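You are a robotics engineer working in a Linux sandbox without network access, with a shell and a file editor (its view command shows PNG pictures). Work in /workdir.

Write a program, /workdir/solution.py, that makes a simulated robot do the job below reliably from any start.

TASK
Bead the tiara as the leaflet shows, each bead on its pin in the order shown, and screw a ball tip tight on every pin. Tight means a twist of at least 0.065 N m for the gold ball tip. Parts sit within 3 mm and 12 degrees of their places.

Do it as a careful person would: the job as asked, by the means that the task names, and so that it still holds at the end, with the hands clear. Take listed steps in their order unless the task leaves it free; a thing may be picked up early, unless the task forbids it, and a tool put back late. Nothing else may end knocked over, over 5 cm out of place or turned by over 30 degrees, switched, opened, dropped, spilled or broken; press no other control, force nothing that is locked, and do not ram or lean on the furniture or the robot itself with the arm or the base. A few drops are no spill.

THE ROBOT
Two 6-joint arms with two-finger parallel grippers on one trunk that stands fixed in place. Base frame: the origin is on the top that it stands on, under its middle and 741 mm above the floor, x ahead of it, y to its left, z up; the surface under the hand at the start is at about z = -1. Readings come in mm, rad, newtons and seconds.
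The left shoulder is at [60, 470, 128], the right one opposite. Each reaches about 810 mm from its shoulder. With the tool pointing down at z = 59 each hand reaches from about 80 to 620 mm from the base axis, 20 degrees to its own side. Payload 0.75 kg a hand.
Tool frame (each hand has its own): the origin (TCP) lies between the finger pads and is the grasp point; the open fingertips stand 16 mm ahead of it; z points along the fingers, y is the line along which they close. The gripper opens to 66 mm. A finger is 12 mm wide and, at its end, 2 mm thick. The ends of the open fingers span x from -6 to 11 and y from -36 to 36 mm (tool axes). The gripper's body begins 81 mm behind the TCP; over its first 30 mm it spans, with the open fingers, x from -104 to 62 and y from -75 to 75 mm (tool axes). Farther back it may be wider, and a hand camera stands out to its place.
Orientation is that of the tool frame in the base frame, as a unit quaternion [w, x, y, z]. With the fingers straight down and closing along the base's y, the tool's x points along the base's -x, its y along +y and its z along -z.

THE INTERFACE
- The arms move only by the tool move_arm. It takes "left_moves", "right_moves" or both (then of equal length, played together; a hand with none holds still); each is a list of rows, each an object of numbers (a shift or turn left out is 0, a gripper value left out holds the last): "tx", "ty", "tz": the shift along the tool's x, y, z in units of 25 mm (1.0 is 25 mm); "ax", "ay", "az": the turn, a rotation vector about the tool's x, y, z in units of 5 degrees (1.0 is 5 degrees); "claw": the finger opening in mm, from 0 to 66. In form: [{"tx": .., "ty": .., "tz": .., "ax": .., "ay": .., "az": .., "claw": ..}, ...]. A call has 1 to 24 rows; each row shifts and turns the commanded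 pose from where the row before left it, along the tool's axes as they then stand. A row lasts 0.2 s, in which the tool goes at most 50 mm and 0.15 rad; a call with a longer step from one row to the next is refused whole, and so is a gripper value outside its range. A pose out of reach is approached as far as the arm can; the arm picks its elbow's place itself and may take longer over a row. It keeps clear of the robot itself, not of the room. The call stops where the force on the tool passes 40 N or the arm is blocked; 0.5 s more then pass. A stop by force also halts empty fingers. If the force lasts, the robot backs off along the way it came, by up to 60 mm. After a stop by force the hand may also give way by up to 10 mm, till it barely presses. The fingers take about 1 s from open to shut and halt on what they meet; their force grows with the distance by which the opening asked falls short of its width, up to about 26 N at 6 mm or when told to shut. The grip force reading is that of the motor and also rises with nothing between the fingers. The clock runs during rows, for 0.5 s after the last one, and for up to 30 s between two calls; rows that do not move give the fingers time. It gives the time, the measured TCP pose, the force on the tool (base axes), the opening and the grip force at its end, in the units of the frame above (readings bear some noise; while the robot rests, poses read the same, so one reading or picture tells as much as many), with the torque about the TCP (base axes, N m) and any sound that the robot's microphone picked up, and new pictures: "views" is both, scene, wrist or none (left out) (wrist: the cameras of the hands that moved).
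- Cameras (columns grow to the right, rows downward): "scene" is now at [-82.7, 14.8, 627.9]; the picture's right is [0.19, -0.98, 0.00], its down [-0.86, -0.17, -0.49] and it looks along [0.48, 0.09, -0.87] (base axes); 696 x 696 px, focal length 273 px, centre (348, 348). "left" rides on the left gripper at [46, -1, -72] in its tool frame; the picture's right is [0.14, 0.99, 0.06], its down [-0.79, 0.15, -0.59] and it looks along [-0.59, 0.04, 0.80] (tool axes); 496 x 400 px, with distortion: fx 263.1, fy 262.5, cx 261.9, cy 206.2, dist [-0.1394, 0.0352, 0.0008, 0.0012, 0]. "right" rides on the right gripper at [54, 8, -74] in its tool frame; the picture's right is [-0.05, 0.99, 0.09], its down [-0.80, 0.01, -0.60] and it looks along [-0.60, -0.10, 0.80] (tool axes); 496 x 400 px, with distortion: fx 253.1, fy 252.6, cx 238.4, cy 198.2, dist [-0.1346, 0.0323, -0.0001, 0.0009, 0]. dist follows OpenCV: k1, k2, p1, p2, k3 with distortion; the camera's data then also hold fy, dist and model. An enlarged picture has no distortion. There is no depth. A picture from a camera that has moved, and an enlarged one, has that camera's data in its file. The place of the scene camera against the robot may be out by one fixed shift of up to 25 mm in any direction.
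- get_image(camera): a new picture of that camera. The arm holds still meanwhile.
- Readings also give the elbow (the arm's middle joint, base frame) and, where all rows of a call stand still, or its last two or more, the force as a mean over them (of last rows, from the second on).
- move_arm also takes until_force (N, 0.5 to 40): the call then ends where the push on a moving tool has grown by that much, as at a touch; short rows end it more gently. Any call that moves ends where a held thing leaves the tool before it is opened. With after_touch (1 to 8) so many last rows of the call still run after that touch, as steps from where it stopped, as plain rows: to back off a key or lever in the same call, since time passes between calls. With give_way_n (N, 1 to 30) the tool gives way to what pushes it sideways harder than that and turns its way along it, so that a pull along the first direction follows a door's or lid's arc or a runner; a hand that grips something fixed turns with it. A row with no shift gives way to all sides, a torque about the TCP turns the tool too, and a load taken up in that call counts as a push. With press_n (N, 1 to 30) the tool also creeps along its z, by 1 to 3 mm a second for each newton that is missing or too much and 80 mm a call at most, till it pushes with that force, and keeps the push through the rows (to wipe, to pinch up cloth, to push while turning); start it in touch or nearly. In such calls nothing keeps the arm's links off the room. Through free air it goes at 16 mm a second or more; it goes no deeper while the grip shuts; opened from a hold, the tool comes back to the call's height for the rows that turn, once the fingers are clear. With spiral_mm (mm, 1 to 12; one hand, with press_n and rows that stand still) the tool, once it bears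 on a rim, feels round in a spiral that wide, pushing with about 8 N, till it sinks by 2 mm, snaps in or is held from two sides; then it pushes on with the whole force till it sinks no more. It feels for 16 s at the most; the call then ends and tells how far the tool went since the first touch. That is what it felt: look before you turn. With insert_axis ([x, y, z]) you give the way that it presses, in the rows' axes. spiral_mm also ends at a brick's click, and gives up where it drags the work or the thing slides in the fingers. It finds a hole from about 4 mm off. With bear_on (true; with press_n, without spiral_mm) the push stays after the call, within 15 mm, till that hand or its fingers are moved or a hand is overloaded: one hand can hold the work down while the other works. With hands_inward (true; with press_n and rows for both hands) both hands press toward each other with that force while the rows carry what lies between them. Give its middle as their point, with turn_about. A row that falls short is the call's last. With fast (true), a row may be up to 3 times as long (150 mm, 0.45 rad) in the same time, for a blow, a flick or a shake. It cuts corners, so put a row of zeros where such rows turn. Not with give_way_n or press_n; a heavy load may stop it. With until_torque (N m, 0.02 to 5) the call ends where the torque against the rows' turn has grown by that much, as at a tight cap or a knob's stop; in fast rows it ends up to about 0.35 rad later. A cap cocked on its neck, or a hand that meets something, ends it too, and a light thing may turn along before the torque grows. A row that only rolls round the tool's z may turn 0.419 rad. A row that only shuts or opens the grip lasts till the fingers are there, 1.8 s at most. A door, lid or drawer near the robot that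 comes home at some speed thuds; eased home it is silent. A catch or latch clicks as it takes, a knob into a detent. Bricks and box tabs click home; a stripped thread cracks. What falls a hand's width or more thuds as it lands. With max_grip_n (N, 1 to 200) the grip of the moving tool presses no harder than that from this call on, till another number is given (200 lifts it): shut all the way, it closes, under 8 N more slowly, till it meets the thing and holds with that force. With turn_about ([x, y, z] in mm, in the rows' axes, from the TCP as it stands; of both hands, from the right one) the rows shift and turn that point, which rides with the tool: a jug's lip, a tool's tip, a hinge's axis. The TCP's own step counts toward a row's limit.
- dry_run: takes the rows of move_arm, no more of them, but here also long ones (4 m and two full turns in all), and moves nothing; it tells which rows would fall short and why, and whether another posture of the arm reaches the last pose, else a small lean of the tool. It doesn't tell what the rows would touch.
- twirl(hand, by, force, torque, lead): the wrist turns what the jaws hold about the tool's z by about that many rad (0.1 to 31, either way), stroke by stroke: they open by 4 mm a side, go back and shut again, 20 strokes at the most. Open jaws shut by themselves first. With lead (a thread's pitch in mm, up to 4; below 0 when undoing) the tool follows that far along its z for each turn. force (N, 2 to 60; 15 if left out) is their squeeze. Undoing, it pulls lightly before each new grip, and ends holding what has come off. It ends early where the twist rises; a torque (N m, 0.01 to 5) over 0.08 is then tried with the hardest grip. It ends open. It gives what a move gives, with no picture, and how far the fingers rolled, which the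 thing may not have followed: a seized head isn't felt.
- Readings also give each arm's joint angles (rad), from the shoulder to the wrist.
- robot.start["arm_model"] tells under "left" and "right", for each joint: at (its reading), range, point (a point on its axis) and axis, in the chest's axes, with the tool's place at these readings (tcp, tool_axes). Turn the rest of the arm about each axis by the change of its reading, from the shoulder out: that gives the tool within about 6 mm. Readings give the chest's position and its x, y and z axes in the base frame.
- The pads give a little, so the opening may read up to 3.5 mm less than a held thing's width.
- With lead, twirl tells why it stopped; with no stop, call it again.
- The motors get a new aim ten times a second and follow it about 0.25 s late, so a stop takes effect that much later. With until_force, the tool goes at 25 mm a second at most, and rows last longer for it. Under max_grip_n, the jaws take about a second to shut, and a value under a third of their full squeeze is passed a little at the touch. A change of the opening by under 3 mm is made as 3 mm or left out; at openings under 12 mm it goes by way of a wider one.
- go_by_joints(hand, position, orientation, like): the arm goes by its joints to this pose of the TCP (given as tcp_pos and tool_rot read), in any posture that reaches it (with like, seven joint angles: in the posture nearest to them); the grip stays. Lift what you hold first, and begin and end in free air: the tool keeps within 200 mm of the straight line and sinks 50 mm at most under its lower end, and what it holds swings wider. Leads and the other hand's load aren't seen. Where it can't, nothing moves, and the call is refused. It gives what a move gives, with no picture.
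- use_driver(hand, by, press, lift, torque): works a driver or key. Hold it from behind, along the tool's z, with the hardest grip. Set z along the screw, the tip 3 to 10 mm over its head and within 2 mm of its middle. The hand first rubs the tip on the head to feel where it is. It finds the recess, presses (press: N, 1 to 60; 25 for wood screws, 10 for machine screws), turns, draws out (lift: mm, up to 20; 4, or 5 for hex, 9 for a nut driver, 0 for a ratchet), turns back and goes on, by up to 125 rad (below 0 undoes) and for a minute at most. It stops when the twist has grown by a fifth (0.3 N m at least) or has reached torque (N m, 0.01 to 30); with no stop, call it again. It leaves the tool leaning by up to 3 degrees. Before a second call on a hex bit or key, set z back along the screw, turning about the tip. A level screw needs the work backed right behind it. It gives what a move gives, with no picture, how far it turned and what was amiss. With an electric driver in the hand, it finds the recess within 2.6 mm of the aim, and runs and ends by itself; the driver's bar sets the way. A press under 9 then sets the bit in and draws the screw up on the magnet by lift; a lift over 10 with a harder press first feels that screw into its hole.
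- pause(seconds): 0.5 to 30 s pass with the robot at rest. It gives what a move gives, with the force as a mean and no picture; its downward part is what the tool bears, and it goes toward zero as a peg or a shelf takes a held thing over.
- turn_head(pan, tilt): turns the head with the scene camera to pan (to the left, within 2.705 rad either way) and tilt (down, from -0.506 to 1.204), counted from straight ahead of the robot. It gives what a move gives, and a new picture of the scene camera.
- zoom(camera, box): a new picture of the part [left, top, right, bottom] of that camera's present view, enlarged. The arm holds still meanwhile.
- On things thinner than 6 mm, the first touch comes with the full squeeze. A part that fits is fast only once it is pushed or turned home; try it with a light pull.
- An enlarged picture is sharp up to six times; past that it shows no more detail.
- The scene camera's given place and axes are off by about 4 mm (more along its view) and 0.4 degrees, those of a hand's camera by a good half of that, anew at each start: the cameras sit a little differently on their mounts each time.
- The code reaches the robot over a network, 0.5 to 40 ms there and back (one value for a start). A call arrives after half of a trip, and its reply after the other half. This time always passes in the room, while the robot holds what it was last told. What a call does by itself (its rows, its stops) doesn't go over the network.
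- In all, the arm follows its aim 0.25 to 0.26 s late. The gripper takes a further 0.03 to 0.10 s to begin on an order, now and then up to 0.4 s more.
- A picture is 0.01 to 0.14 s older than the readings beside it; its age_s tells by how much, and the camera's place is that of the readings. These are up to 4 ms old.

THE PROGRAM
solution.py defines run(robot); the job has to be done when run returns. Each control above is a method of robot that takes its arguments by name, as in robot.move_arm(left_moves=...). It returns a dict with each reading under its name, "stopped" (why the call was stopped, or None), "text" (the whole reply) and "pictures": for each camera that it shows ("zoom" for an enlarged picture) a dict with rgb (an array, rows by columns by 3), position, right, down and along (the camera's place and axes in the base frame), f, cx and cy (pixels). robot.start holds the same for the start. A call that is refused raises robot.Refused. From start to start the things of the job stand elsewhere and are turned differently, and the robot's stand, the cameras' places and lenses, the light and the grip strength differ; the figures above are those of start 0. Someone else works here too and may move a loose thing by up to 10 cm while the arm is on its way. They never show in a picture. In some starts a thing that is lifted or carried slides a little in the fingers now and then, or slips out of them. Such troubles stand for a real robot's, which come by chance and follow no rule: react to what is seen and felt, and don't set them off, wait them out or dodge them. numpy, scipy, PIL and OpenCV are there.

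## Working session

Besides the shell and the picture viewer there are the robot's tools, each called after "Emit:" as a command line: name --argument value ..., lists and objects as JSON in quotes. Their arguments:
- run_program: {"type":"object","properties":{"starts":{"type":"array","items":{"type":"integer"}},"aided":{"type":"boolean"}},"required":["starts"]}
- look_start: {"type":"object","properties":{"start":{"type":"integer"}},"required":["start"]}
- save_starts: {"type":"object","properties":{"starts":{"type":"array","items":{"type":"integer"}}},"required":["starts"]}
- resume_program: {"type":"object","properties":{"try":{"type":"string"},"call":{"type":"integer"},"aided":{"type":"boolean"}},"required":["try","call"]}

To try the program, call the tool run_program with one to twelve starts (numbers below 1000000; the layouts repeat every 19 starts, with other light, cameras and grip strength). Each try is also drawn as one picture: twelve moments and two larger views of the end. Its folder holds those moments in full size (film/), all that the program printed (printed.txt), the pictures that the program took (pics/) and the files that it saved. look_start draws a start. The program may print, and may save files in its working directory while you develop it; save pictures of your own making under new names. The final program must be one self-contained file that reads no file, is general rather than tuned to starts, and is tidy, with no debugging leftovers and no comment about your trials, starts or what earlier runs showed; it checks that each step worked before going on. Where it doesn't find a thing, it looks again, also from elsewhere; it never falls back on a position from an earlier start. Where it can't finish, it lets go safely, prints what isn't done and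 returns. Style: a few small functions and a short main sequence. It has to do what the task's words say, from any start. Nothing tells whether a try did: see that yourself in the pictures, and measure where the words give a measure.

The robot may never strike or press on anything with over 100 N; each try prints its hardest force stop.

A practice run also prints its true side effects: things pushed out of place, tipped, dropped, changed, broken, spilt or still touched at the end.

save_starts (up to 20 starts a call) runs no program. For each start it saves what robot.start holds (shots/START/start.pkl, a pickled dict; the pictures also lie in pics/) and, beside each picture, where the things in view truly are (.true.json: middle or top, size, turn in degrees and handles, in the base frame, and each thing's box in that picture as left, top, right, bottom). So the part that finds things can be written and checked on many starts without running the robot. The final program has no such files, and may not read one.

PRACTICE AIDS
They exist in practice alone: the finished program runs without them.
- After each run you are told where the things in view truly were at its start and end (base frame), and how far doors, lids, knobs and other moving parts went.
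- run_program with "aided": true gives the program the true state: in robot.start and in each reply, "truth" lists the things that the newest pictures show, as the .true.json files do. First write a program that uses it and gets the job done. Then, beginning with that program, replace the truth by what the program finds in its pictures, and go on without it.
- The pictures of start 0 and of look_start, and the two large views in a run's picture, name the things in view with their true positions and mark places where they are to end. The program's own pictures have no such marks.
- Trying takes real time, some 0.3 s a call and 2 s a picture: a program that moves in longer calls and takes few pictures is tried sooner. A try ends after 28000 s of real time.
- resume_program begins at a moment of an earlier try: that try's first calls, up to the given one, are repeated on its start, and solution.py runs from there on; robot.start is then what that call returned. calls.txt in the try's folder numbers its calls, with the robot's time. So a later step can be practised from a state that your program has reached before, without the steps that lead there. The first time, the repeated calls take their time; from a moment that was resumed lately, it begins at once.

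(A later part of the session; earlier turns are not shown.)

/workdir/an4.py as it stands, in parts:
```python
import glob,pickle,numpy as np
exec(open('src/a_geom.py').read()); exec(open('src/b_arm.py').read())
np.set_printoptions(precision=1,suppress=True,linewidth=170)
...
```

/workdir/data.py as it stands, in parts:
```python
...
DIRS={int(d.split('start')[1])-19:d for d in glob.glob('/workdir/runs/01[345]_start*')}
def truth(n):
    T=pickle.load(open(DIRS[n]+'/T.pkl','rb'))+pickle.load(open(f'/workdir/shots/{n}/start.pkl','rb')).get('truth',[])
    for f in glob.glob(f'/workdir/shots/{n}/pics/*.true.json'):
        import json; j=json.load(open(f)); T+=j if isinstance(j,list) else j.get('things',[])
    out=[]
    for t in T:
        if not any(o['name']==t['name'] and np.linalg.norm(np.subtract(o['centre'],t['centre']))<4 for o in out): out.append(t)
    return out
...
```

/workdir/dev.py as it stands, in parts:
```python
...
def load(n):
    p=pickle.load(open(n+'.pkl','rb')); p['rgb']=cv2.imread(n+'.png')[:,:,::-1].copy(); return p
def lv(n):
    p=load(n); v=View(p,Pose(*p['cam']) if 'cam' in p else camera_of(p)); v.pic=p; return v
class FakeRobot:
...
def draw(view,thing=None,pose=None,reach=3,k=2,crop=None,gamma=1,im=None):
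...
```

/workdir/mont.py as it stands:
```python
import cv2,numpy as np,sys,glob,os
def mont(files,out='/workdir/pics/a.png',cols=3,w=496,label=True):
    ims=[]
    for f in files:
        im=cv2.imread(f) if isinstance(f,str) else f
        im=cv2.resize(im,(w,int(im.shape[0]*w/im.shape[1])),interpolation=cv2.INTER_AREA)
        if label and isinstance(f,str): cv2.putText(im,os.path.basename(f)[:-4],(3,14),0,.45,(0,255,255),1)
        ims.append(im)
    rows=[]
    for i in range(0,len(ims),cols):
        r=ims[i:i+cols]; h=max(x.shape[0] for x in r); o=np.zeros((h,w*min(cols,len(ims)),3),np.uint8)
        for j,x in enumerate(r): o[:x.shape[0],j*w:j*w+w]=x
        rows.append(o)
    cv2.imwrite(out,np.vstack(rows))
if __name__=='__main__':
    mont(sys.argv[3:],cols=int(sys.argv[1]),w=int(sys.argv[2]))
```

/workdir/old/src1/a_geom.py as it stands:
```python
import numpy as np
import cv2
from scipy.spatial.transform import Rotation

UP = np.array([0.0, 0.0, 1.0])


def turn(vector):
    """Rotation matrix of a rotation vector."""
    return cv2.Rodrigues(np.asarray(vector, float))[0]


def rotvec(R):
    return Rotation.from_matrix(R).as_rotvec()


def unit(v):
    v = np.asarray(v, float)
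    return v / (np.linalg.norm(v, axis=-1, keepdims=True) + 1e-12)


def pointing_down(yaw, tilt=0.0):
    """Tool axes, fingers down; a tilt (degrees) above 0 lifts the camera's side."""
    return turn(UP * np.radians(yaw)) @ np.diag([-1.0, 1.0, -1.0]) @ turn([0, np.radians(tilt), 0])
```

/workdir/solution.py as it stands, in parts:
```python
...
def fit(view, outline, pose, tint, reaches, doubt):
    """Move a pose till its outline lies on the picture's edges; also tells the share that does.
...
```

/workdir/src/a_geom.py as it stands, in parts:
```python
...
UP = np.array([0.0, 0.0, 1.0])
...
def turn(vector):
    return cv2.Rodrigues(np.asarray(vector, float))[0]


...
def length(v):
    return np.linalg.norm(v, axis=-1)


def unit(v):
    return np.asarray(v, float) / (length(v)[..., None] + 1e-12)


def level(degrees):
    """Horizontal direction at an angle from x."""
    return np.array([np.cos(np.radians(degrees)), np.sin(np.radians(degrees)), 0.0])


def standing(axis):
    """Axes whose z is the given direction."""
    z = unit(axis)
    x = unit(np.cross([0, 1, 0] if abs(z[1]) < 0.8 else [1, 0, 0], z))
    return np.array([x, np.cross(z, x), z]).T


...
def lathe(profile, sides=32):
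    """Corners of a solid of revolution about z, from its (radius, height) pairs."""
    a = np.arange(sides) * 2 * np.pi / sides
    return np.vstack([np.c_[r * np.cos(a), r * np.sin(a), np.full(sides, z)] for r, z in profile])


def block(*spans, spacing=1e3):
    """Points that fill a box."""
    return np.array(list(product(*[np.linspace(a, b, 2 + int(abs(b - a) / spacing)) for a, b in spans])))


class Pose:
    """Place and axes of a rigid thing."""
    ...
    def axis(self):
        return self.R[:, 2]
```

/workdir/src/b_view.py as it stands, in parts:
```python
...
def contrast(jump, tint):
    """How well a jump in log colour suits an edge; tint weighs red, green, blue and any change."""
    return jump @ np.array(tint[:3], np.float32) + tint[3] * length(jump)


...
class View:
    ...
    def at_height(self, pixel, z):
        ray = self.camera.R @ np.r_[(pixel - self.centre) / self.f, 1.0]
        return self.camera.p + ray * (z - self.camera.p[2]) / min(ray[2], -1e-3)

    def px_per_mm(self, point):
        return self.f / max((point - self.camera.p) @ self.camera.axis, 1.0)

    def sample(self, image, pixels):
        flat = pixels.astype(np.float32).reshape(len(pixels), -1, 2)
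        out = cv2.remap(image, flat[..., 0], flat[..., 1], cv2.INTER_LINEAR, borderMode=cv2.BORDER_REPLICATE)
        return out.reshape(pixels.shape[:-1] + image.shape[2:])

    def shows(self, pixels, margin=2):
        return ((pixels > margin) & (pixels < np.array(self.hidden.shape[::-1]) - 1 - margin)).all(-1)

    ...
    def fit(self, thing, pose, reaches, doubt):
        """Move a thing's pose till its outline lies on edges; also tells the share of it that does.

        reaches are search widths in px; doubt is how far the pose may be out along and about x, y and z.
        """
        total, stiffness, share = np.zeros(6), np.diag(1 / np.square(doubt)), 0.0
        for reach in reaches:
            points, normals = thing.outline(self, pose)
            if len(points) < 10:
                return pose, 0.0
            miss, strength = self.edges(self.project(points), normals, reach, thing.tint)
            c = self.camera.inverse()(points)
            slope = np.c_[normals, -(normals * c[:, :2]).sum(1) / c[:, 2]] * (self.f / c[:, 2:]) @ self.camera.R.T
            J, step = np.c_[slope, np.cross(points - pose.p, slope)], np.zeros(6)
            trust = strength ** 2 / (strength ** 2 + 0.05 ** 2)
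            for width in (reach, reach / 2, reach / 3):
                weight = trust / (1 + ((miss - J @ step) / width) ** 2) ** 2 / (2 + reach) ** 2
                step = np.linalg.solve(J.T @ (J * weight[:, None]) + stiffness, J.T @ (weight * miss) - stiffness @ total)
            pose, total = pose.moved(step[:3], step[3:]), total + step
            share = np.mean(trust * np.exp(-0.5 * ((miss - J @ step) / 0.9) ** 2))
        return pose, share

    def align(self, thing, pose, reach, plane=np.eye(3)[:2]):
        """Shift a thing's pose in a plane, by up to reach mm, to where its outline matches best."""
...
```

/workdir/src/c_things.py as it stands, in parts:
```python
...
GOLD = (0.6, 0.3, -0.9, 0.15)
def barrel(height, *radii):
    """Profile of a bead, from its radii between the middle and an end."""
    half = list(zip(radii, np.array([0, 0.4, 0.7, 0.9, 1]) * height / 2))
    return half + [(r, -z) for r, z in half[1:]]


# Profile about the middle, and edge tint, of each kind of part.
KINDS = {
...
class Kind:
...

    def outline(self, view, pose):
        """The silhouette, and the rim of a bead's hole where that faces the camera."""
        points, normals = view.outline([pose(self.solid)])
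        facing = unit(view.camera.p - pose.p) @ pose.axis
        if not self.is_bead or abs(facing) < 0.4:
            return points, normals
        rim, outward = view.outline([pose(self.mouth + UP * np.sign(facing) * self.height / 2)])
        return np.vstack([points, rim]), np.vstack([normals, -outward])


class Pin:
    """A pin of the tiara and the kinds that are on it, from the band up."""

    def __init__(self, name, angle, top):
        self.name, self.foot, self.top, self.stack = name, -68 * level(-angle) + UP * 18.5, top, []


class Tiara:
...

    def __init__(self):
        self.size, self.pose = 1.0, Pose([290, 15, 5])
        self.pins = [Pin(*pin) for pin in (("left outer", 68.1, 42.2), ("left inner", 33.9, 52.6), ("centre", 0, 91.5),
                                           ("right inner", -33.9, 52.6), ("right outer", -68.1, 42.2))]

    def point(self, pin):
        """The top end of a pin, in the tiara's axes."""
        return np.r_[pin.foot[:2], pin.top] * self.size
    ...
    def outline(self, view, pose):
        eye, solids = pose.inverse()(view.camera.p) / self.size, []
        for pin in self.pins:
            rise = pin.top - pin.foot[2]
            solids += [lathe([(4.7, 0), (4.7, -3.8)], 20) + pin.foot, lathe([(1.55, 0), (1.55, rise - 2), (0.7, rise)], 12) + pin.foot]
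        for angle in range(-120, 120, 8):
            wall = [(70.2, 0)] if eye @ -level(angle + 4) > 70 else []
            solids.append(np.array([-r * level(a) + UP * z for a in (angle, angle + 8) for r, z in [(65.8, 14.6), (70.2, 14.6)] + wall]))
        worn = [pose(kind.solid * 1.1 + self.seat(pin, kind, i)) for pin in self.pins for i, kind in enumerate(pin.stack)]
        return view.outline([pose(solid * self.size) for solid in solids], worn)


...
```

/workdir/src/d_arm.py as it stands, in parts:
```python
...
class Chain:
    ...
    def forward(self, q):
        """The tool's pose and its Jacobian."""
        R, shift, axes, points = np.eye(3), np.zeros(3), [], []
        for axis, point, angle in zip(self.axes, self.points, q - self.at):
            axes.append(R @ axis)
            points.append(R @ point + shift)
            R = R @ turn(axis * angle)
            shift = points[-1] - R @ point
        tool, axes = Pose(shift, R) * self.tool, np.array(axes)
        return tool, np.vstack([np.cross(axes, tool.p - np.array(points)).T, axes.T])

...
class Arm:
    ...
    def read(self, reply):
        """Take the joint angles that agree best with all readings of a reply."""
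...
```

View /workdir/pics/a.png

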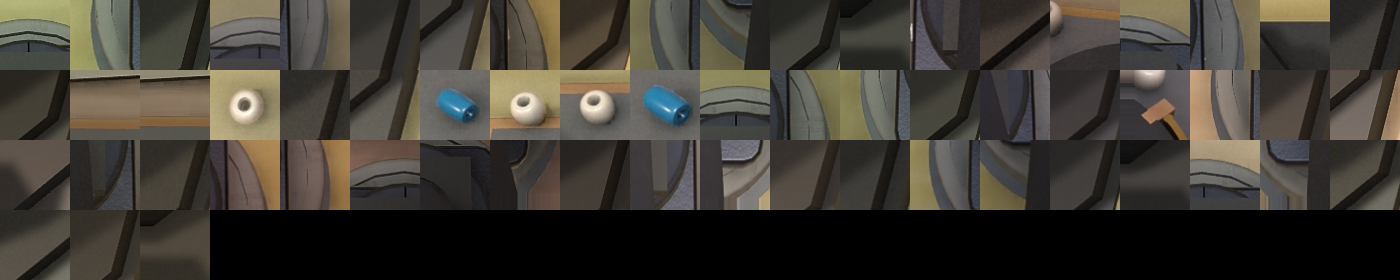

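```bash
cd /workdir; cat > t6.py <<'E'
exec(open('/workdir/data.py').read())
for n in range(19):
    tr=truth(n); print(n,[(t['name'],t['centre'],t['size']) for t in tr if not t['name'].endswith(('bead','tip')) and ('band' in t['name'] or 'lamp' in t['name'] or 'board' in t['name'] or t['centre'][1]<650)])
R=FakeRobot('runs/011_start2/start.pkl'); m=R.start['arm_model']['left']; print(m)
mont([DIRS[n]+'/wide.png' for n in (0,2,3,9,14,16)],cols=3,w=640)
E
python3 t6.py
```

```text
0 [('tiara band', [342.0, 43.0, 56.0], [142.0, 115.0, 93.0])]
1 [('tiara band', [300.0, 101.0, 45.0], [134.0, 108.0, 88.0]), ('tiara bead board', [292.0, 100.0, 2.0], [538.0, 230.0, 23.0])]
2 [('tiara band', [230.0, -10.0, 57.0], [141.0, 114.0, 92.0])]
3 [('tiara band', [247.0, -22.0, 59.0], [147.0, 119.0, 96.0])]
4 [('tiara band', [343.0, 25.0, 51.0], [144.0, 116.0, 94.0])]
5 []
6 [('tiara band', [325.0, -11.0, 52.0], [145.0, 118.0, 95.0])]
7 [('tiara leaflet', [465.0, 18.0, 123.0], [420.0, 193.0, 265.0])]
8 [('tiara band', [305.0, 33.0, 54.0], [139.0, 112.0, 91.0])]
9 [('tiara band', [278.0, -67.0, 52.0], [144.0, 116.0, 94.0])]
10 [('tiara band', [304.0, 4.0, 44.0], [133.0, 108.0, 87.0]), ('tiara bead board', [296.0, 4.0, 2.0], [534.0, 229.0, 23.0]), ('tiara leaflet', [581.0, 1.0, 123.0], [420.0, 193.0, 265.0])]
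11 [('tiara band', [266.0, 9.0, 52.0], [137.0, 111.0, 90.0]), ('tiara bead board', [258.0, 9.0, 8.0], [549.0, 235.0, 24.0]), ('tiara leaflet', [526.0, 15.0, 129.0], [420.0, 193.0, 265.0])]
12 [('tiara band', [285.0, 45.0, 46.0], [131.0, 106.0, 86.0])]
13 [('tiara leaflet', [432.0, 77.0, 124.0], [420.0, 193.0, 265.0])]
14 [('tiara band', [299.0, -67.0, 50.0], [148.0, 119.0, 96.0])]
15 [('tiara band', [320.0, 20.0, 50.0], [144.0, 116.0, 94.0]), ('tiara bead board', [311.0, 19.0, 4.0], [576.0, 247.0, 25.0])]
16 [('tiara band', [305.0, -33.0, 53.0], [135.0, 109.0, 88.0])]
17 [('tiara band', [318.0, -32.0, 57.0], [151.0, 122.0, 99.0])]
18 []
{'at': [1.10602, 0.62902, 0.0, 0.63897, 0.0014, 1.89159, 1.09921], 'range': [[-3.05433, 3.05433], [-1.81514, 1.22173], [0.0, 0.0], [0.03491, 3.10669], [-3.05433, 3.05433], [-1.8326, 2.19911], [-3.05433, 3.05433]], 'point': [[60.0, 470.0, -48.0], [60.0, 470.0, 0.0], [60.0, 470.0, 0.0], [160.7, 269.2, 207.6], [246.3, 98.5, 267.2], [289.0, 13.2, 297.0], [288.1, 14.8, 192.3]], 'axis': [[0.0, 0.0, -1.0], [0.8939, 0.4482, 0.0], [0.0, 0.0, 0.0], [0.8939, 0.4482, 0.0], [-0.4278, 0.8533, -0.2981], [0.8941, 0.4478, -0.0013], [0.0093, -0.0156, 0.9998]], 'slides': [False, False, False, False, False, False, False], 'tcp': [287.3, 16.3, 97.3], 'tool_axes': [[-0.9999, 0.0064, 0.0086], [0.0065, 0.9999, 0.0155], [-0.0085, 0.0156, -0.9998]]}
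```

View /workdir/pics/a.png

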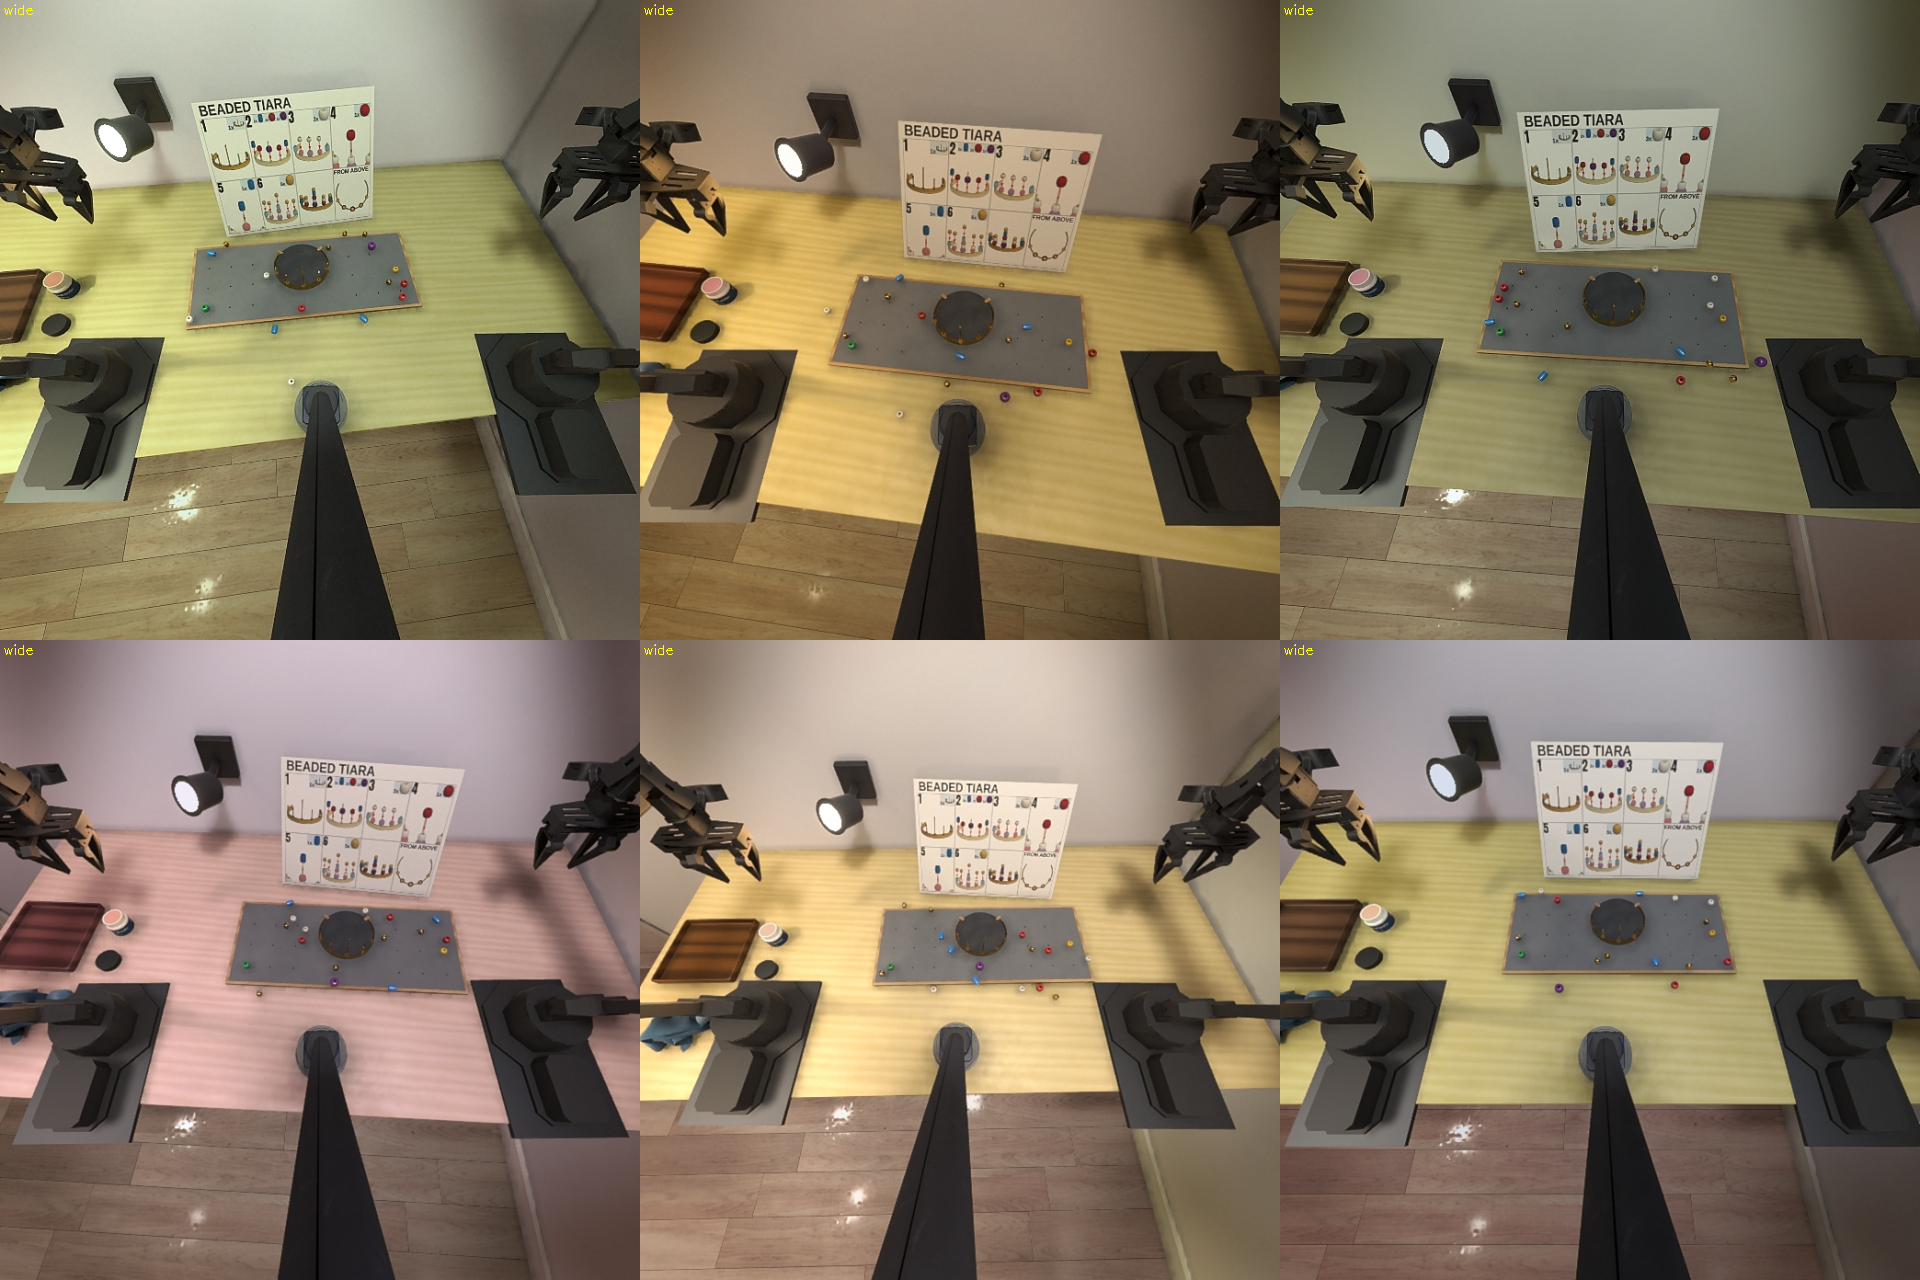

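```bash
cd /workdir; ls runs/009_start1 runs/009_start3 runs/009_start7 runs/008_start1 | head -120; python3 -c "
from dev import *
p=load('runs/009_start1/'+[f for f in os.listdir('runs/009_start1') if f.startswith('P') and f.endswith('.pkl')][0][:-4]); print({k:v for k,v in p.items() if k!='rgb'}, p['rgb'].shape)"; tail -30 e9.py
```

```text
runs/008_start1:
G1.pkl
G1.png
calls.txt
film
film.png
leftFa.pkl
leftFa.png
leftFb.pkl
leftFb.png
leftFc.pkl
leftFc.png
leftP0.pkl
leftP0.png
leftP1.pkl
leftP1.png
leftP2.pkl
leftP2.png
leftP3.pkl
leftP3.png
leftP4.pkl
leftP4.png
leftP5.pkl
leftP5.png
leftS0.pkl
leftS0.png
leftS1.pkl
leftS1.png
leftS2.pkl
leftS2.png
leftS3.pkl
leftS3.png
leftS4.pkl
leftS4.png
leftT0.pkl
leftT0.png
leftT1.pkl
leftT1.png
leftT2.pkl
leftT2.png
leftT3.pkl
leftT3.png
leftT4.pkl
leftT4.png
leftT5.pkl
leftT5.png
pics
printed.txt
rightT4.pkl
rightT4.png
scene6.pkl
scene6.png
solution.py
start.pkl

runs/009_start1:
P0.pkl
P0.png
P1.pkl
P1.png
P2.pkl
P2.png
P3.pkl
P3.png
P4.pkl
P4.png
P5.pkl
P5.png
P6.pkl
P6.png
P7.pkl
P7.png
calls.txt
film
film.png
pics
printed.txt
solution.py
start.pkl

runs/009_start3:
P0.pkl
P0.png
P1.pkl
P1.png
P2.pkl
P2.png
P3.pkl
P3.png
P4.pkl
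P4.png
P5.pkl
P5.png
calls.txt
film
film.png
pics
printed.txt
solution.py
start.pkl

runs/009_start7:
P0.pkl
P0.png
P1.pkl
P1.png
P2.pkl
P2.png
P3.pkl
P3.png
P4.pkl
P4.png
calls.txt
film
film.png
pics
printed.txt
solution.py
start.pkl
{'position': array([ 193.1, -210. ,  145.4]), 'right': array([ 0.89,  0.46, -0.03]), 'down': array([ 0.45, -0.86,  0.23]), 'along': array([ 0.08, -0.21, -0.97]), 'f': 1435.1, 'cx': 262.1, 'cy': 499.6, 'age_s': 0.02, 'q': array([ 0.79, -0.14,  2.4 ,  0.45,  0.85,  1.53]), 'side': 'right', 'width': 65.9, 'truth': {'name': 'gold ball tip', 'centre': [190.0, -215.0, -3.0], 'size': [13.0, 13.0, 15.0], 'yaw': -40.0, 'tilt': 83, 'foot_top_z': [-12.0, 7.0]}} (394, 496, 3)
def run(robot):
    T=robot.start['truth']; pickle.dump(robot.start,open('start.pkl','wb'))
    arms=[Arm(robot,s) for s in('left','right')]
    for A in arms: park(A)
    T=robot.zoom(camera='scene',box=[100,100,600,600])['truth']+T
    t=[t for t in T if t['name']=='tiara band'][0]; C=np.array(t['centre'],float)+[8,0,-t['size'][2]/2]
    pickle.dump(T,open('T.pkl','wb'))
    rng=np.random.default_rng(1)
    for A in arms:
        n=0; sg=1 if A.side=='left' else -1
        for k in range(2000):
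            yaw,tilt,d=rng.uniform(-150,150),rng.uniform(-30,45),rng.uniform(230,340)
            R=pointing_down(yaw,tilt)@turn([np.radians(rng.uniform(-25,25)),0,0])
            p=view_pose(A,C+[-20,0,20],R,d,rng.uniform(16,40))+R[:,1]*rng.uniform(-80,80)
            w=p-R[:,2]*200
            if p[2]<C[2]+135 or p[0]>C[0]+40 or w[0]>C[0]+60 or min(p[0],w[0])<130 or w[1]*sg<-60: continue
            if not hop(A,p,R): continue
            save(f'{A.side}{n:02d}',hz(A,C+[-10,0,25],d/135),lag=A.lag); n+=1
            if n in(3,6):
                q=A.q.copy()
                for j,e in enumerate([[1,-1,-1,1,1,1],[-1,-1,1,-1,-1,-1],[1,1,-1,-1,1,-1]]):
                    A.follow([q+np.array(e)*.04,q]); save(f'{A.side}{n-1:02d}b{j}',hz(A,C+[-10,0,25],d/135),lag=A.lag)
            if n>=20: break
        park(A)
```

```bash
cd /workdir; python3 - <<'E'
import re
s=open('src/a_geom.py').read()
s=s.replace('''    """Axes whose z is the given direction."""
    z = unit(axis)
    x = unit(np.cross([0, 1, 0] if abs(z[1]) < 0.8 else [1, 0, 0], z))
    return np.array([x, np.cross(z, x), z]).T
''','''    """Axes whose z is the given direction and whose y is level."""
    return turn(UP * np.arctan2(axis[1], axis[0])) @ turn([0, angle(axis, UP), 0])
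''').replace('''def level(degrees):''','''def angle(a, b):
    return np.arctan2(length(np.cross(a, b)), np.dot(a, b))


def level(degrees):''')
open('src/a_geom.py','w').write(s)

s=open('src/c_things.py').read()
a=s.index('# Profile about the middle'); b=s.index('class Pin:')
s=s[:a]+'''# For each kind of part: its profile about its middle, the tint of its edge, and its looks (red and blue against green, shine).
KINDS = {
    "purple bead": (barrel(19.1, 11, 10.6, 9.4, 7.8, 6.7), (0.2, -0.7, 0.5, 0.25), (0.55, 0.67, 0.25)),
    "red bead": (barrel(16.1, 9, 8.6, 7.6, 6.3, 5.3), (0.7, -0.5, -0.2, 0.25), (1.09, 0.07, 0.42)),
    "white bead": (barrel(13.1, 7.65, 7.35, 6.7, 5.6, 4.5), (0.0, 0.1, 0.5, 0.7), (0.04, -0.07, 0.07)),
    "blue bead": (barrel(19.2, 7, 6.9, 6.55, 6.1, 5.45), (-0.7, 0.1, 0.6, 0.2), (-0.74, 0.37, 0.08)),
    "green bead": (barrel(16.1, 9, 8.6, 7.6, 6.3, 5.3), (-0.5, 0.7, -0.2, 0.25), (-0.67, -0.52, 0.32)),
    "yellow bead": (barrel(13.1, 7.65, 7.35, 6.7, 5.6, 4.5), GOLD, (0.23, -1.16, 0.44)),
    "ball tip": ([(4.5, -7.7), (6.3, -5.2), (7, -2.8), (7, 1.8), (6.3, 4.4), (4.1, 6.8), (1.5, 7.7)], GOLD, (0.27, -0.72, 0.63)),
}


class Kind:
    """Shape of a bead or of a ball tip at the size of the kit."""

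    def __init__(self, name, size):
        profile, self.tint, self.looks = KINDS[name]
        self.name, self.is_bead, self.solid = name, name.endswith("bead"), lathe(profile) * size
        self.radius, self.height = self.solid[:, 0].max(), np.ptp(self.solid[:, 2])
        self.mouth = lathe([((3.2 if self.is_bead else 2.2) * size, 0)], 24)

    def outline(self, view, pose):
        """The silhouette, and the rim of the hole where that faces the camera."""
        points, normals = view.outline([pose(self.solid)])
        facing = unit(view.camera.p - pose.p) @ pose.axis
        if (abs(facing) if self.is_bead else -facing) < 0.4:
            return points, normals
        rim, outward = view.outline([pose(self.mouth + UP * np.sign(facing) * self.height / 2)])
        return np.vstack([points, rim]), np.vstack([normals, -outward])

    def rests(self):
        """The directions in which its axis may point when it lies loose."""
        leans = np.radians([70, 90] if self.is_bead else [83, 106])
        lying = [level(a) * np.sin(lean) + UP * np.cos(lean) for lean in leans for a in range(0, 360, 15)]
        return [UP] + (lying[:36] if self.is_bead else lying + [-UP])

    def spots(self, view, point, grey):
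        """Strength and pixel of each place where the kind shows; point is one at about that distance."""
        scale, ring, rim = view.px_per_mm(point), lathe([(1, 0)], 16)[:, :2], 20
        small = cv2.GaussianBlur(cv2.resize(view.log, None, fx=1 / scale, fy=1 / scale, interpolation=cv2.INTER_AREA), (0, 0), 0.7)
        padded, (rows, columns) = np.pad(small, ((rim, rim), (rim, rim), (0, 0)), "edge"), small.shape[:2]
        inside, outside = ([padded[y:y + rows, x:x + columns] for x, y in np.round(ring * radius + rim).astype(int)]
                           for radius in (0.65 * self.radius, 1.3 * max(self.radius, self.height / 2) + 1.5))
        jumps = np.sort([contrast(a - b, self.tint) for a, b in zip(inside, outside)], axis=0)
        score, dim = cv2.GaussianBlur(jumps[2:8].mean(0), (0, 0), 1.2), np.median(small.max(2)) - 0.1
        for y, x in np.argwhere((score == cv2.dilate(score, np.ones((15, 15)))) & (score > 0.2)):
            pixel = (np.array([x, y]) + 0.5) * scale - 0.5
            colours = view.sample(view.log, pixel + np.multiply.outer([0, 0.15, 0.3, 0.45, 0.6, 0.7], ring) * self.radius * scale)
            body = colours[3:].reshape(-1, 3)
            red, _, blue = np.median(body - body[:, 1:2], axis=0) - grey
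            looks = np.array([red, blue, 0.4 * (colours[:5, :, 2].max() - np.median(body[:, 2]))])
            nearest = min(KINDS, key=lambda name: length(looks - KINDS[name][2]))
            near_enough = length(looks - self.looks) < 0.15 + 0.35 * length(self.looks)
            if nearest == self.name and near_enough and (nearest != "white bead" or np.median(body) > dim):
                if view.shows(pixel, 0.5 * self.radius * scale) and not view.hidden[int(pixel[1]), int(pixel[0])]:
                    yield score[y, x], pixel


class Part:
    """A loose part, and the close views that have been taken of it where it lies."""

    def __init__(self, kind, point):
        self.kind, self.pose, self.rays, self.votes, self.failures = kind, Pose(point), [], 0.0, 0

    def learn(self, view, pixel):
        """Improve the pose by a close view in which the part shows at about the given pixel."""
        start, rests = view.at_height(pixel, self.pose.p[2]), self.kind.rests()
        start = view.fit(self.kind, Pose(start, self.pose.R), [14, 10, 6], [3, 3, 3, 1e-3, 1e-3, 1e-3])[0].p
        fits = [view.fit(self.kind, Pose(start, standing(axis)), [8, 5, 3, 2], [4, 4, 4, 0.04, 0.04, 0.04]) for axis in rests]
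        self.votes = self.votes + np.array([share for _, share in fits]) + 0.04 * (np.array(rests)[:, 2] > 0.9)
        pose, share = view.fit(self.kind, fits[self.votes.argmax()][0], [3, 2, 2], [6, 6, 6, 0.05, 0.05, 0.05])
        ray = unit(pose.p - view.camera.p)
        self.rays.append((np.eye(3) - np.outer(ray, ray) * 0.99, pose.p))
        self.pose = Pose(np.linalg.solve(sum(w for w, _ in self.rays), sum(w @ p for w, p in self.rays)), standing(pose.axis))
        if self.votes.argmax() == 0:
            self.pose.R = np.eye(3)
        return share


'''+s[b:]
s=s.replace('for angle in range(-120, 120, 8):','for start in range(-120, 120, 8):').replace('level(angle + 4)','level(start + 4)').replace('for a in (angle, angle + 8)','for a in (start, start + 8)').replace('def __init__(self, name, angle, top):','def __init__(self, name, bearing, top):').replace('level(-angle)','level(-bearing)')
s=s.replace('''    def outline(self, view, pose):
        corners = block((0, 0), (-self.half_width, self.half_width), (0, self.height))
        return view.outline([pose(corners + np.outer(corners[:, 2], [self.lean, 0, 0]))])
''','''    def __init__(self):
        self.pose, corners = Pose([500, 0, 0]), block((0, 0), (-self.half_width, self.half_width), (0, self.height))
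        self.solid = corners + np.outer(corners[:, 2], [self.lean, 0, 0])

    def outline(self, view, pose):
        return view.outline([pose(self.solid)])
''')
open('src/c_things.py','w').write(s)
s=open('src/d_arm.py').read()
s=s.replace('for axis, point, angle in zip(self.axes, self.points, q - self.at):','for axis, point, change in zip(self.axes, self.points, q - self.at):').replace('turn(axis * angle)','turn(axis * change)')
open('src/d_arm.py','w').write(s)
E
cat > t7.py <<'E'
from dev import *
ims=[]
for st,size in((1,.955),(3,1.045),(7,.955)):
  for f in sorted(glob.glob(f'runs/009_start{st}/P*.png')):
    v=lv(f[:-4]); t=v.pic['truth']; name=[k for k in KINDS if t['name'].endswith(k)][0]; K=Kind(name,size); c=np.array(t['centre'],float)
    t0=time.time(); sp=sorted(K.spots(v,c,np.array([.03,0,-.03])),key=lambda s:-s[0]); t1=time.time()
    if not sp: print(f,name,'none'); ims.append(draw(v)); continue
    P=Part(K,c); sh=P.learn(v,sp[0][1]); a=P.pose.axis; o=np.argsort(-P.votes)
    print(f[5:],name,len(sp),round(sp[0][0],2),'share',round(sh,2),'tilt',round(np.degrees(angle(a,UP))),t['tilt'],'az',round(np.degrees(np.arctan2(a[1],a[0]))),t['yaw'],o[:4],P.votes[o[:4]],round(P.votes[0],2),'px/mm',round(v.px_per_mm(c),1),round(t1-t0,2),round(time.time()-t1,2))
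    ims.append(draw(v,K,P.pose,crop=1.6))
mont(ims,cols=7,w=270)
E
python3 t7.py
```

```text
009_start1/P0.png blue bead 1 0.88 share 0.42 tilt 70 90 az 151 61.0 [11 35 23  0] [0.36 0.31 0.28 0.15] 0.15 px/mm 10.8 0.0 0.1
runs/009_start1/P1.png white bead none
009_start1/P2.png ball tip 1 0.57 share 0.61 tilt 0 0 az 0 13.0 [ 0 14 13 49] [0.65 0.45 0.45 0.42] 0.65 px/mm 11.2 0.0 0.13
009_start1/P3.png red bead 1 0.64 share 0.7 tilt 0 0 az 0 33.0 [ 0  1 25 13] [0.74 0.65 0.59 0.48] 0.74 px/mm 9.9 0.0 0.11
009_start1/P4.png ball tip 1 0.91 share 0.87 tilt 83 83 az 62 -40.0 [ 5 29 17  0] [0.76 0.72 0.53 0.53] 0.53 px/mm 9.9 0.0 0.11
009_start1/P5.png ball tip 1 0.91 share 0.65 tilt 84 83 az 62 -40.0 [ 5 17 29 41] [0.54 0.49 0.49 0.49] 0.32 px/mm 10.0 0.0 0.11
009_start1/P6.png ball tip 1 0.92 share 0.86 tilt 83 83 az 62 -40.0 [ 5 29 41 17] [0.58 0.56 0.55 0.53] 0.34 px/mm 9.9 0.0 0.11
009_start1/P7.png ball tip 1 0.85 share 0.76 tilt 84 83 az 61 -40.0 [ 5  6 28 42] [0.61 0.52 0.48 0.44] 0.28 px/mm 9.9 0.0 0.11
009_start3/P0.png red bead 2 0.65 share 0.49 tilt 0 0 az 0 150.0 [ 0  3 24 26] [0.5  0.48 0.44 0.44] 0.5 px/mm 8.7 0.0 0.1
009_start3/P1.png blue bead 1 0.73 share 0.84 tilt 90 90 az 105 11.0 [32 20  8 21] [0.81 0.41 0.4  0.24] 0.16 px/mm 8.6 0.0 0.09
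009_start3/P2.png ball tip 1 0.77 share 0.67 tilt 0 0 az 0 50.0 [ 0 14 13  1] [0.7  0.48 0.47 0.42] 0.7 px/mm 8.9 0.0 0.12
009_start3/P3.png purple bead 1 0.58 share 0.49 tilt 70 111 az 0 14.0 [ 1 20 32  0] [0.49 0.46 0.45 0.43] 0.43 px/mm 7.8 0.0 0.09
009_start3/P4.png purple bead 1 0.56 share 0.56 tilt 71 111 az 105 14.0 [ 8  2 20  1] [0.55 0.44 0.44 0.43] 0.37 px/mm 8.4 0.0 0.09
009_start3/P5.png white bead 1 0.86 share 0.44 tilt 70 0 az -90 68.0 [19 32 10 17] [0.42 0.42 0.41 0.4 ] 0.37 px/mm 8.3 0.0 0.09
009_start7/P0.png purple bead 1 0.45 share 0.29 tilt 90 0 az 60 -50.0 [29  5  2  0] [0.29 0.27 0.25 0.25] 0.25 px/mm 10.6 0.0 0.11
runs/009_start7/P1.png white bead none
009_start7/P2.png red bead 1 0.55 share 0.63 tilt 0 0 az 0 174.0 [ 0 25  1 24] [0.66 0.59 0.56 0.55] 0.66 px/mm 10.6 0.0 0.1
009_start7/P3.png blue bead 1 0.71 share 0.54 tilt 90 90 az 57 -31.0 [29 17  5 16] [0.39 0.35 0.3  0.19] 0.16 px/mm 10.8 0.0 0.09
009_start7/P4.png ball tip 1 0.78 share 0.76 tilt 0 0 az 0 75.0 [ 0  1 13 37] [0.79 0.55 0.54 0.49] 0.79 px/mm 10.6 0.0 0.12
```

View /workdir/pics/a.png

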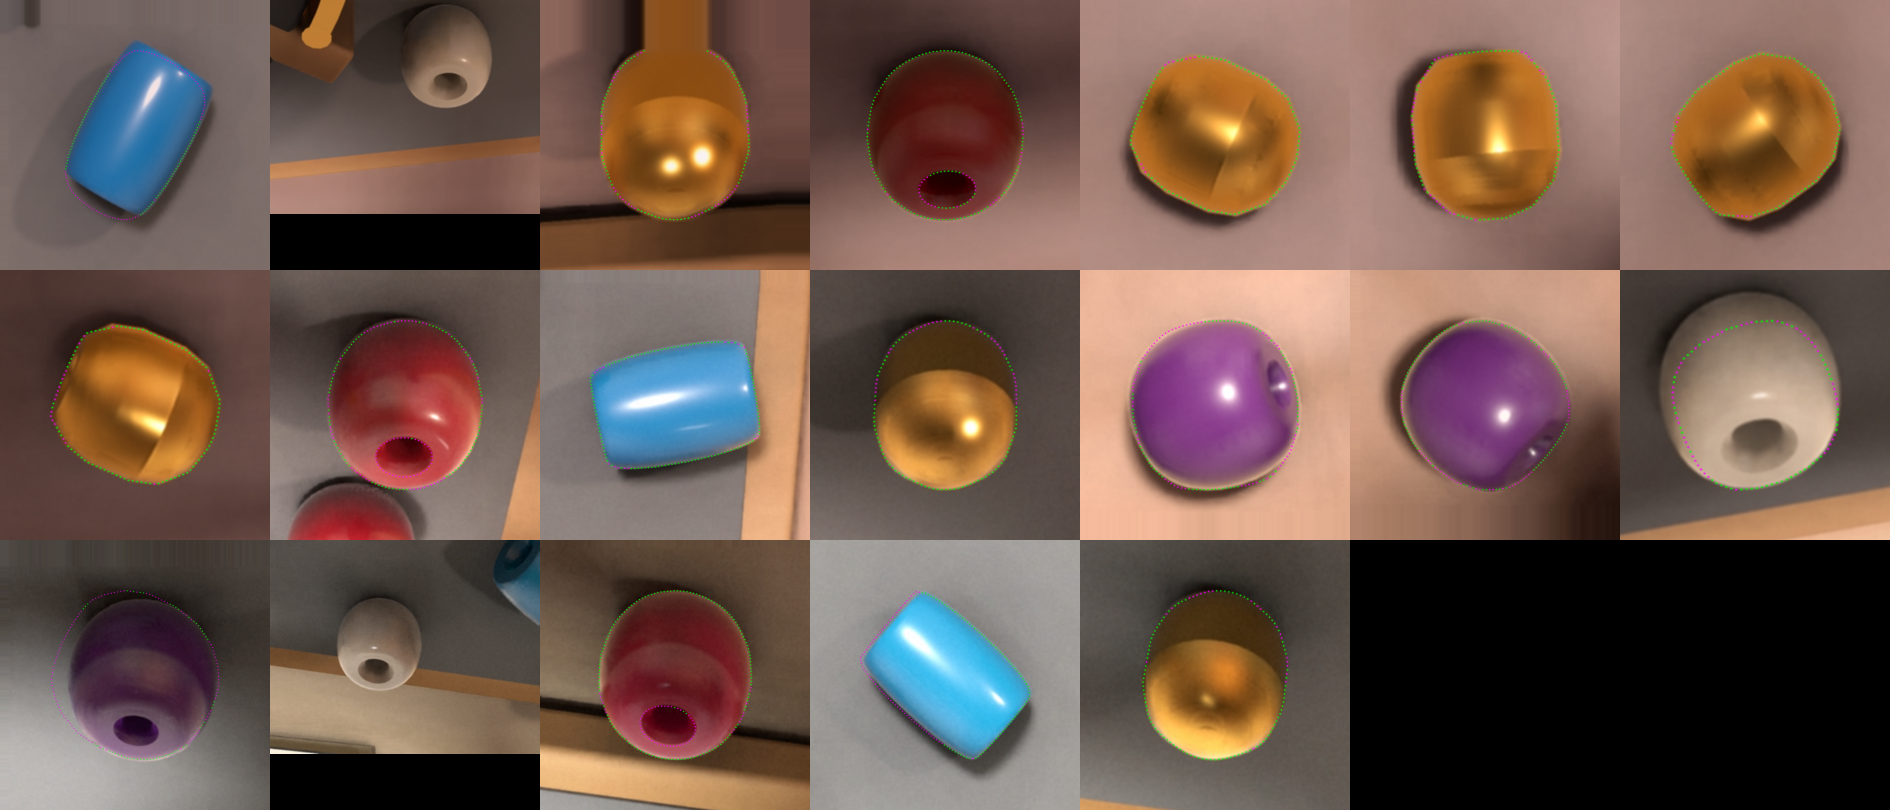

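```bash
cd /workdir; python3 - <<'E'
s=open('src/b_view.py').read()
s=s.replace("((miss - J @ step) / 0.9) ** 2","((miss - J @ step) / (0.45 * reach)) ** 2")
s=s.replace("total, stiffness, share = np.zeros(6), np.diag(1 / np.square(doubt)), 0.0","axes = np.kron(np.eye(2), pose.R)\n        total, stiffness, share = np.zeros(6), axes / np.square(doubt) @ axes.T, 0.0")
s=s.replace("doubt is how far the pose may be out along and about x, y and z.","doubt is how far the pose may be out along and about its own axes.")
open('src/b_view.py','w').write(s)
s=open('src/c_things.py').read()
a=s.index('        start, rests = view.at_height'); b=s.index('        ray = unit(pose.p')
s=s[:a]+'''        start, rests = view.at_height(pixel, self.pose.p[2]), self.kind.rests()
        start = view.align(self.kind, Pose(start, self.pose.R), 4, view.camera.R.T[:2]).p
        reaches = view.px_per_mm(start) * np.array([2, 1.5, 1, 0.7, 0.5, 0.4])
        fits = [view.fit(self.kind, Pose(start, standing(axis)), reaches, [6, 6, 6, 0.02, 0.02, 0.02]) for axis in rests]
        self.votes = self.votes + np.array([share for _, share in fits]) + 0.04 * (np.array(rests)[:, 2] > 0.9)
        pose, share = view.fit(self.kind, fits[self.votes.argmax()][0], reaches[-3:], [6, 6, 6, 0.05, 0.05, 0.05])
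'''+s[b:]
open('src/c_things.py','w').write(s)
E
sed -i 's/np.array(\[.03,0,-.03\])/np.array([.08,0,-.08])/' t7.py; python3 t7.py
```

```text
009_start1/P0.png blue bead 1 0.88 share 0.93 tilt 90 90 az 152 61.0 [35 11 23 29] [0.89 0.63 0.59 0.34] 0.29 px/mm 10.8 0.0 0.32
009_start1/P1.png white bead 1 0.67 share 0.87 tilt 0 0 az 0 135.0 [ 0 26  1 25] [0.86 0.65 0.64 0.64] 0.86 px/mm 10.8 0.0 0.31
009_start1/P2.png ball tip 1 0.57 share 0.82 tilt 0 0 az 0 13.0 [ 0 13 14 38] [0.81 0.63 0.62 0.59] 0.81 px/mm 11.2 0.0 0.31
009_start1/P3.png red bead 1 0.64 share 0.78 tilt 0 0 az 0 33.0 [ 0  1 25  2] [0.82 0.72 0.68 0.58] 0.82 px/mm 9.9 0.0 0.29
009_start1/P4.png ball tip 1 0.91 share 0.92 tilt 83 83 az 61 -40.0 [ 5 29 41 17] [0.9  0.88 0.73 0.7 ] 0.63 px/mm 9.9 0.0 0.25
009_start1/P5.png ball tip 1 0.91 share 0.93 tilt 83 83 az 61 -40.0 [ 5 29 41 17] [0.89 0.83 0.71 0.71] 0.59 px/mm 10.0 0.0 0.25
009_start1/P6.png ball tip 1 0.92 share 0.92 tilt 83 83 az 61 -40.0 [ 5 29 41 17] [0.9  0.89 0.75 0.71] 0.65 px/mm 9.9 0.0 0.25
009_start1/P7.png ball tip 1 0.85 share 0.83 tilt 83 83 az 61 -40.0 [ 5  6 16 28] [0.78 0.68 0.65 0.63] 0.42 px/mm 9.9 0.0 0.28
009_start3/P0.png red bead 2 0.65 share 0.61 tilt 0 0 az 0 150.0 [ 0  3 24  2] [0.65 0.63 0.6  0.56] 0.65 px/mm 8.7 0.0 0.3
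009_start3/P1.png blue bead 1 0.73 share 0.91 tilt 90 90 az 105 11.0 [32  8 20 26] [0.91 0.63 0.47 0.28] 0.28 px/mm 8.6 0.0 0.23
009_start3/P2.png ball tip 1 0.77 share 0.81 tilt 0 0 az 0 50.0 [ 0 14 13 49] [0.83 0.7  0.67 0.61] 0.83 px/mm 8.9 0.0 0.28
009_start3/P3.png purple bead 1 0.58 share 0.59 tilt 70 111 az 0 14.0 [ 1 19 20 32] [0.59 0.58 0.58 0.53] 0.51 px/mm 7.8 0.0 0.23
009_start3/P4.png purple bead 1 0.56 share 0.7 tilt 71 111 az 105 14.0 [ 8 20 26  1] [0.69 0.59 0.57 0.55] 0.43 px/mm 8.4 0.0 0.27
009_start3/P5.png white bead 1 0.86 share 0.56 tilt 70 0 az -30 68.0 [23 17  8 19] [0.53 0.52 0.52 0.51] 0.51 px/mm 8.3 0.0 0.22
009_start7/P0.png purple bead 1 0.45 share 0.67 tilt 0 0 az 0 -50.0 [ 0 25  1 23] [0.68 0.56 0.56 0.54] 0.68 px/mm 10.6 0.0 0.31
009_start7/P1.png white bead 1 0.29 share 0.95 tilt 0 0 az 0 25.0 [ 0 25  1 13] [0.97 0.76 0.68 0.66] 0.97 px/mm 10.7 0.0 0.32
009_start7/P2.png red bead 1 0.55 share 0.71 tilt 0 0 az 0 174.0 [ 0 24  1 25] [0.74 0.71 0.69 0.68] 0.74 px/mm 10.6 0.0 0.29
009_start7/P3.png blue bead 1 0.71 share 0.94 tilt 90 90 az 57 -31.0 [29  5 17 16] [0.72 0.48 0.41 0.33] 0.29 px/mm 10.8 0.0 0.28
009_start7/P4.png ball tip 1 0.78 share 0.89 tilt 0 0 az 0 75.0 [ 0  1 13 37] [0.92 0.72 0.7  0.69] 0.92 px/mm 10.6 0.0 0.3
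```

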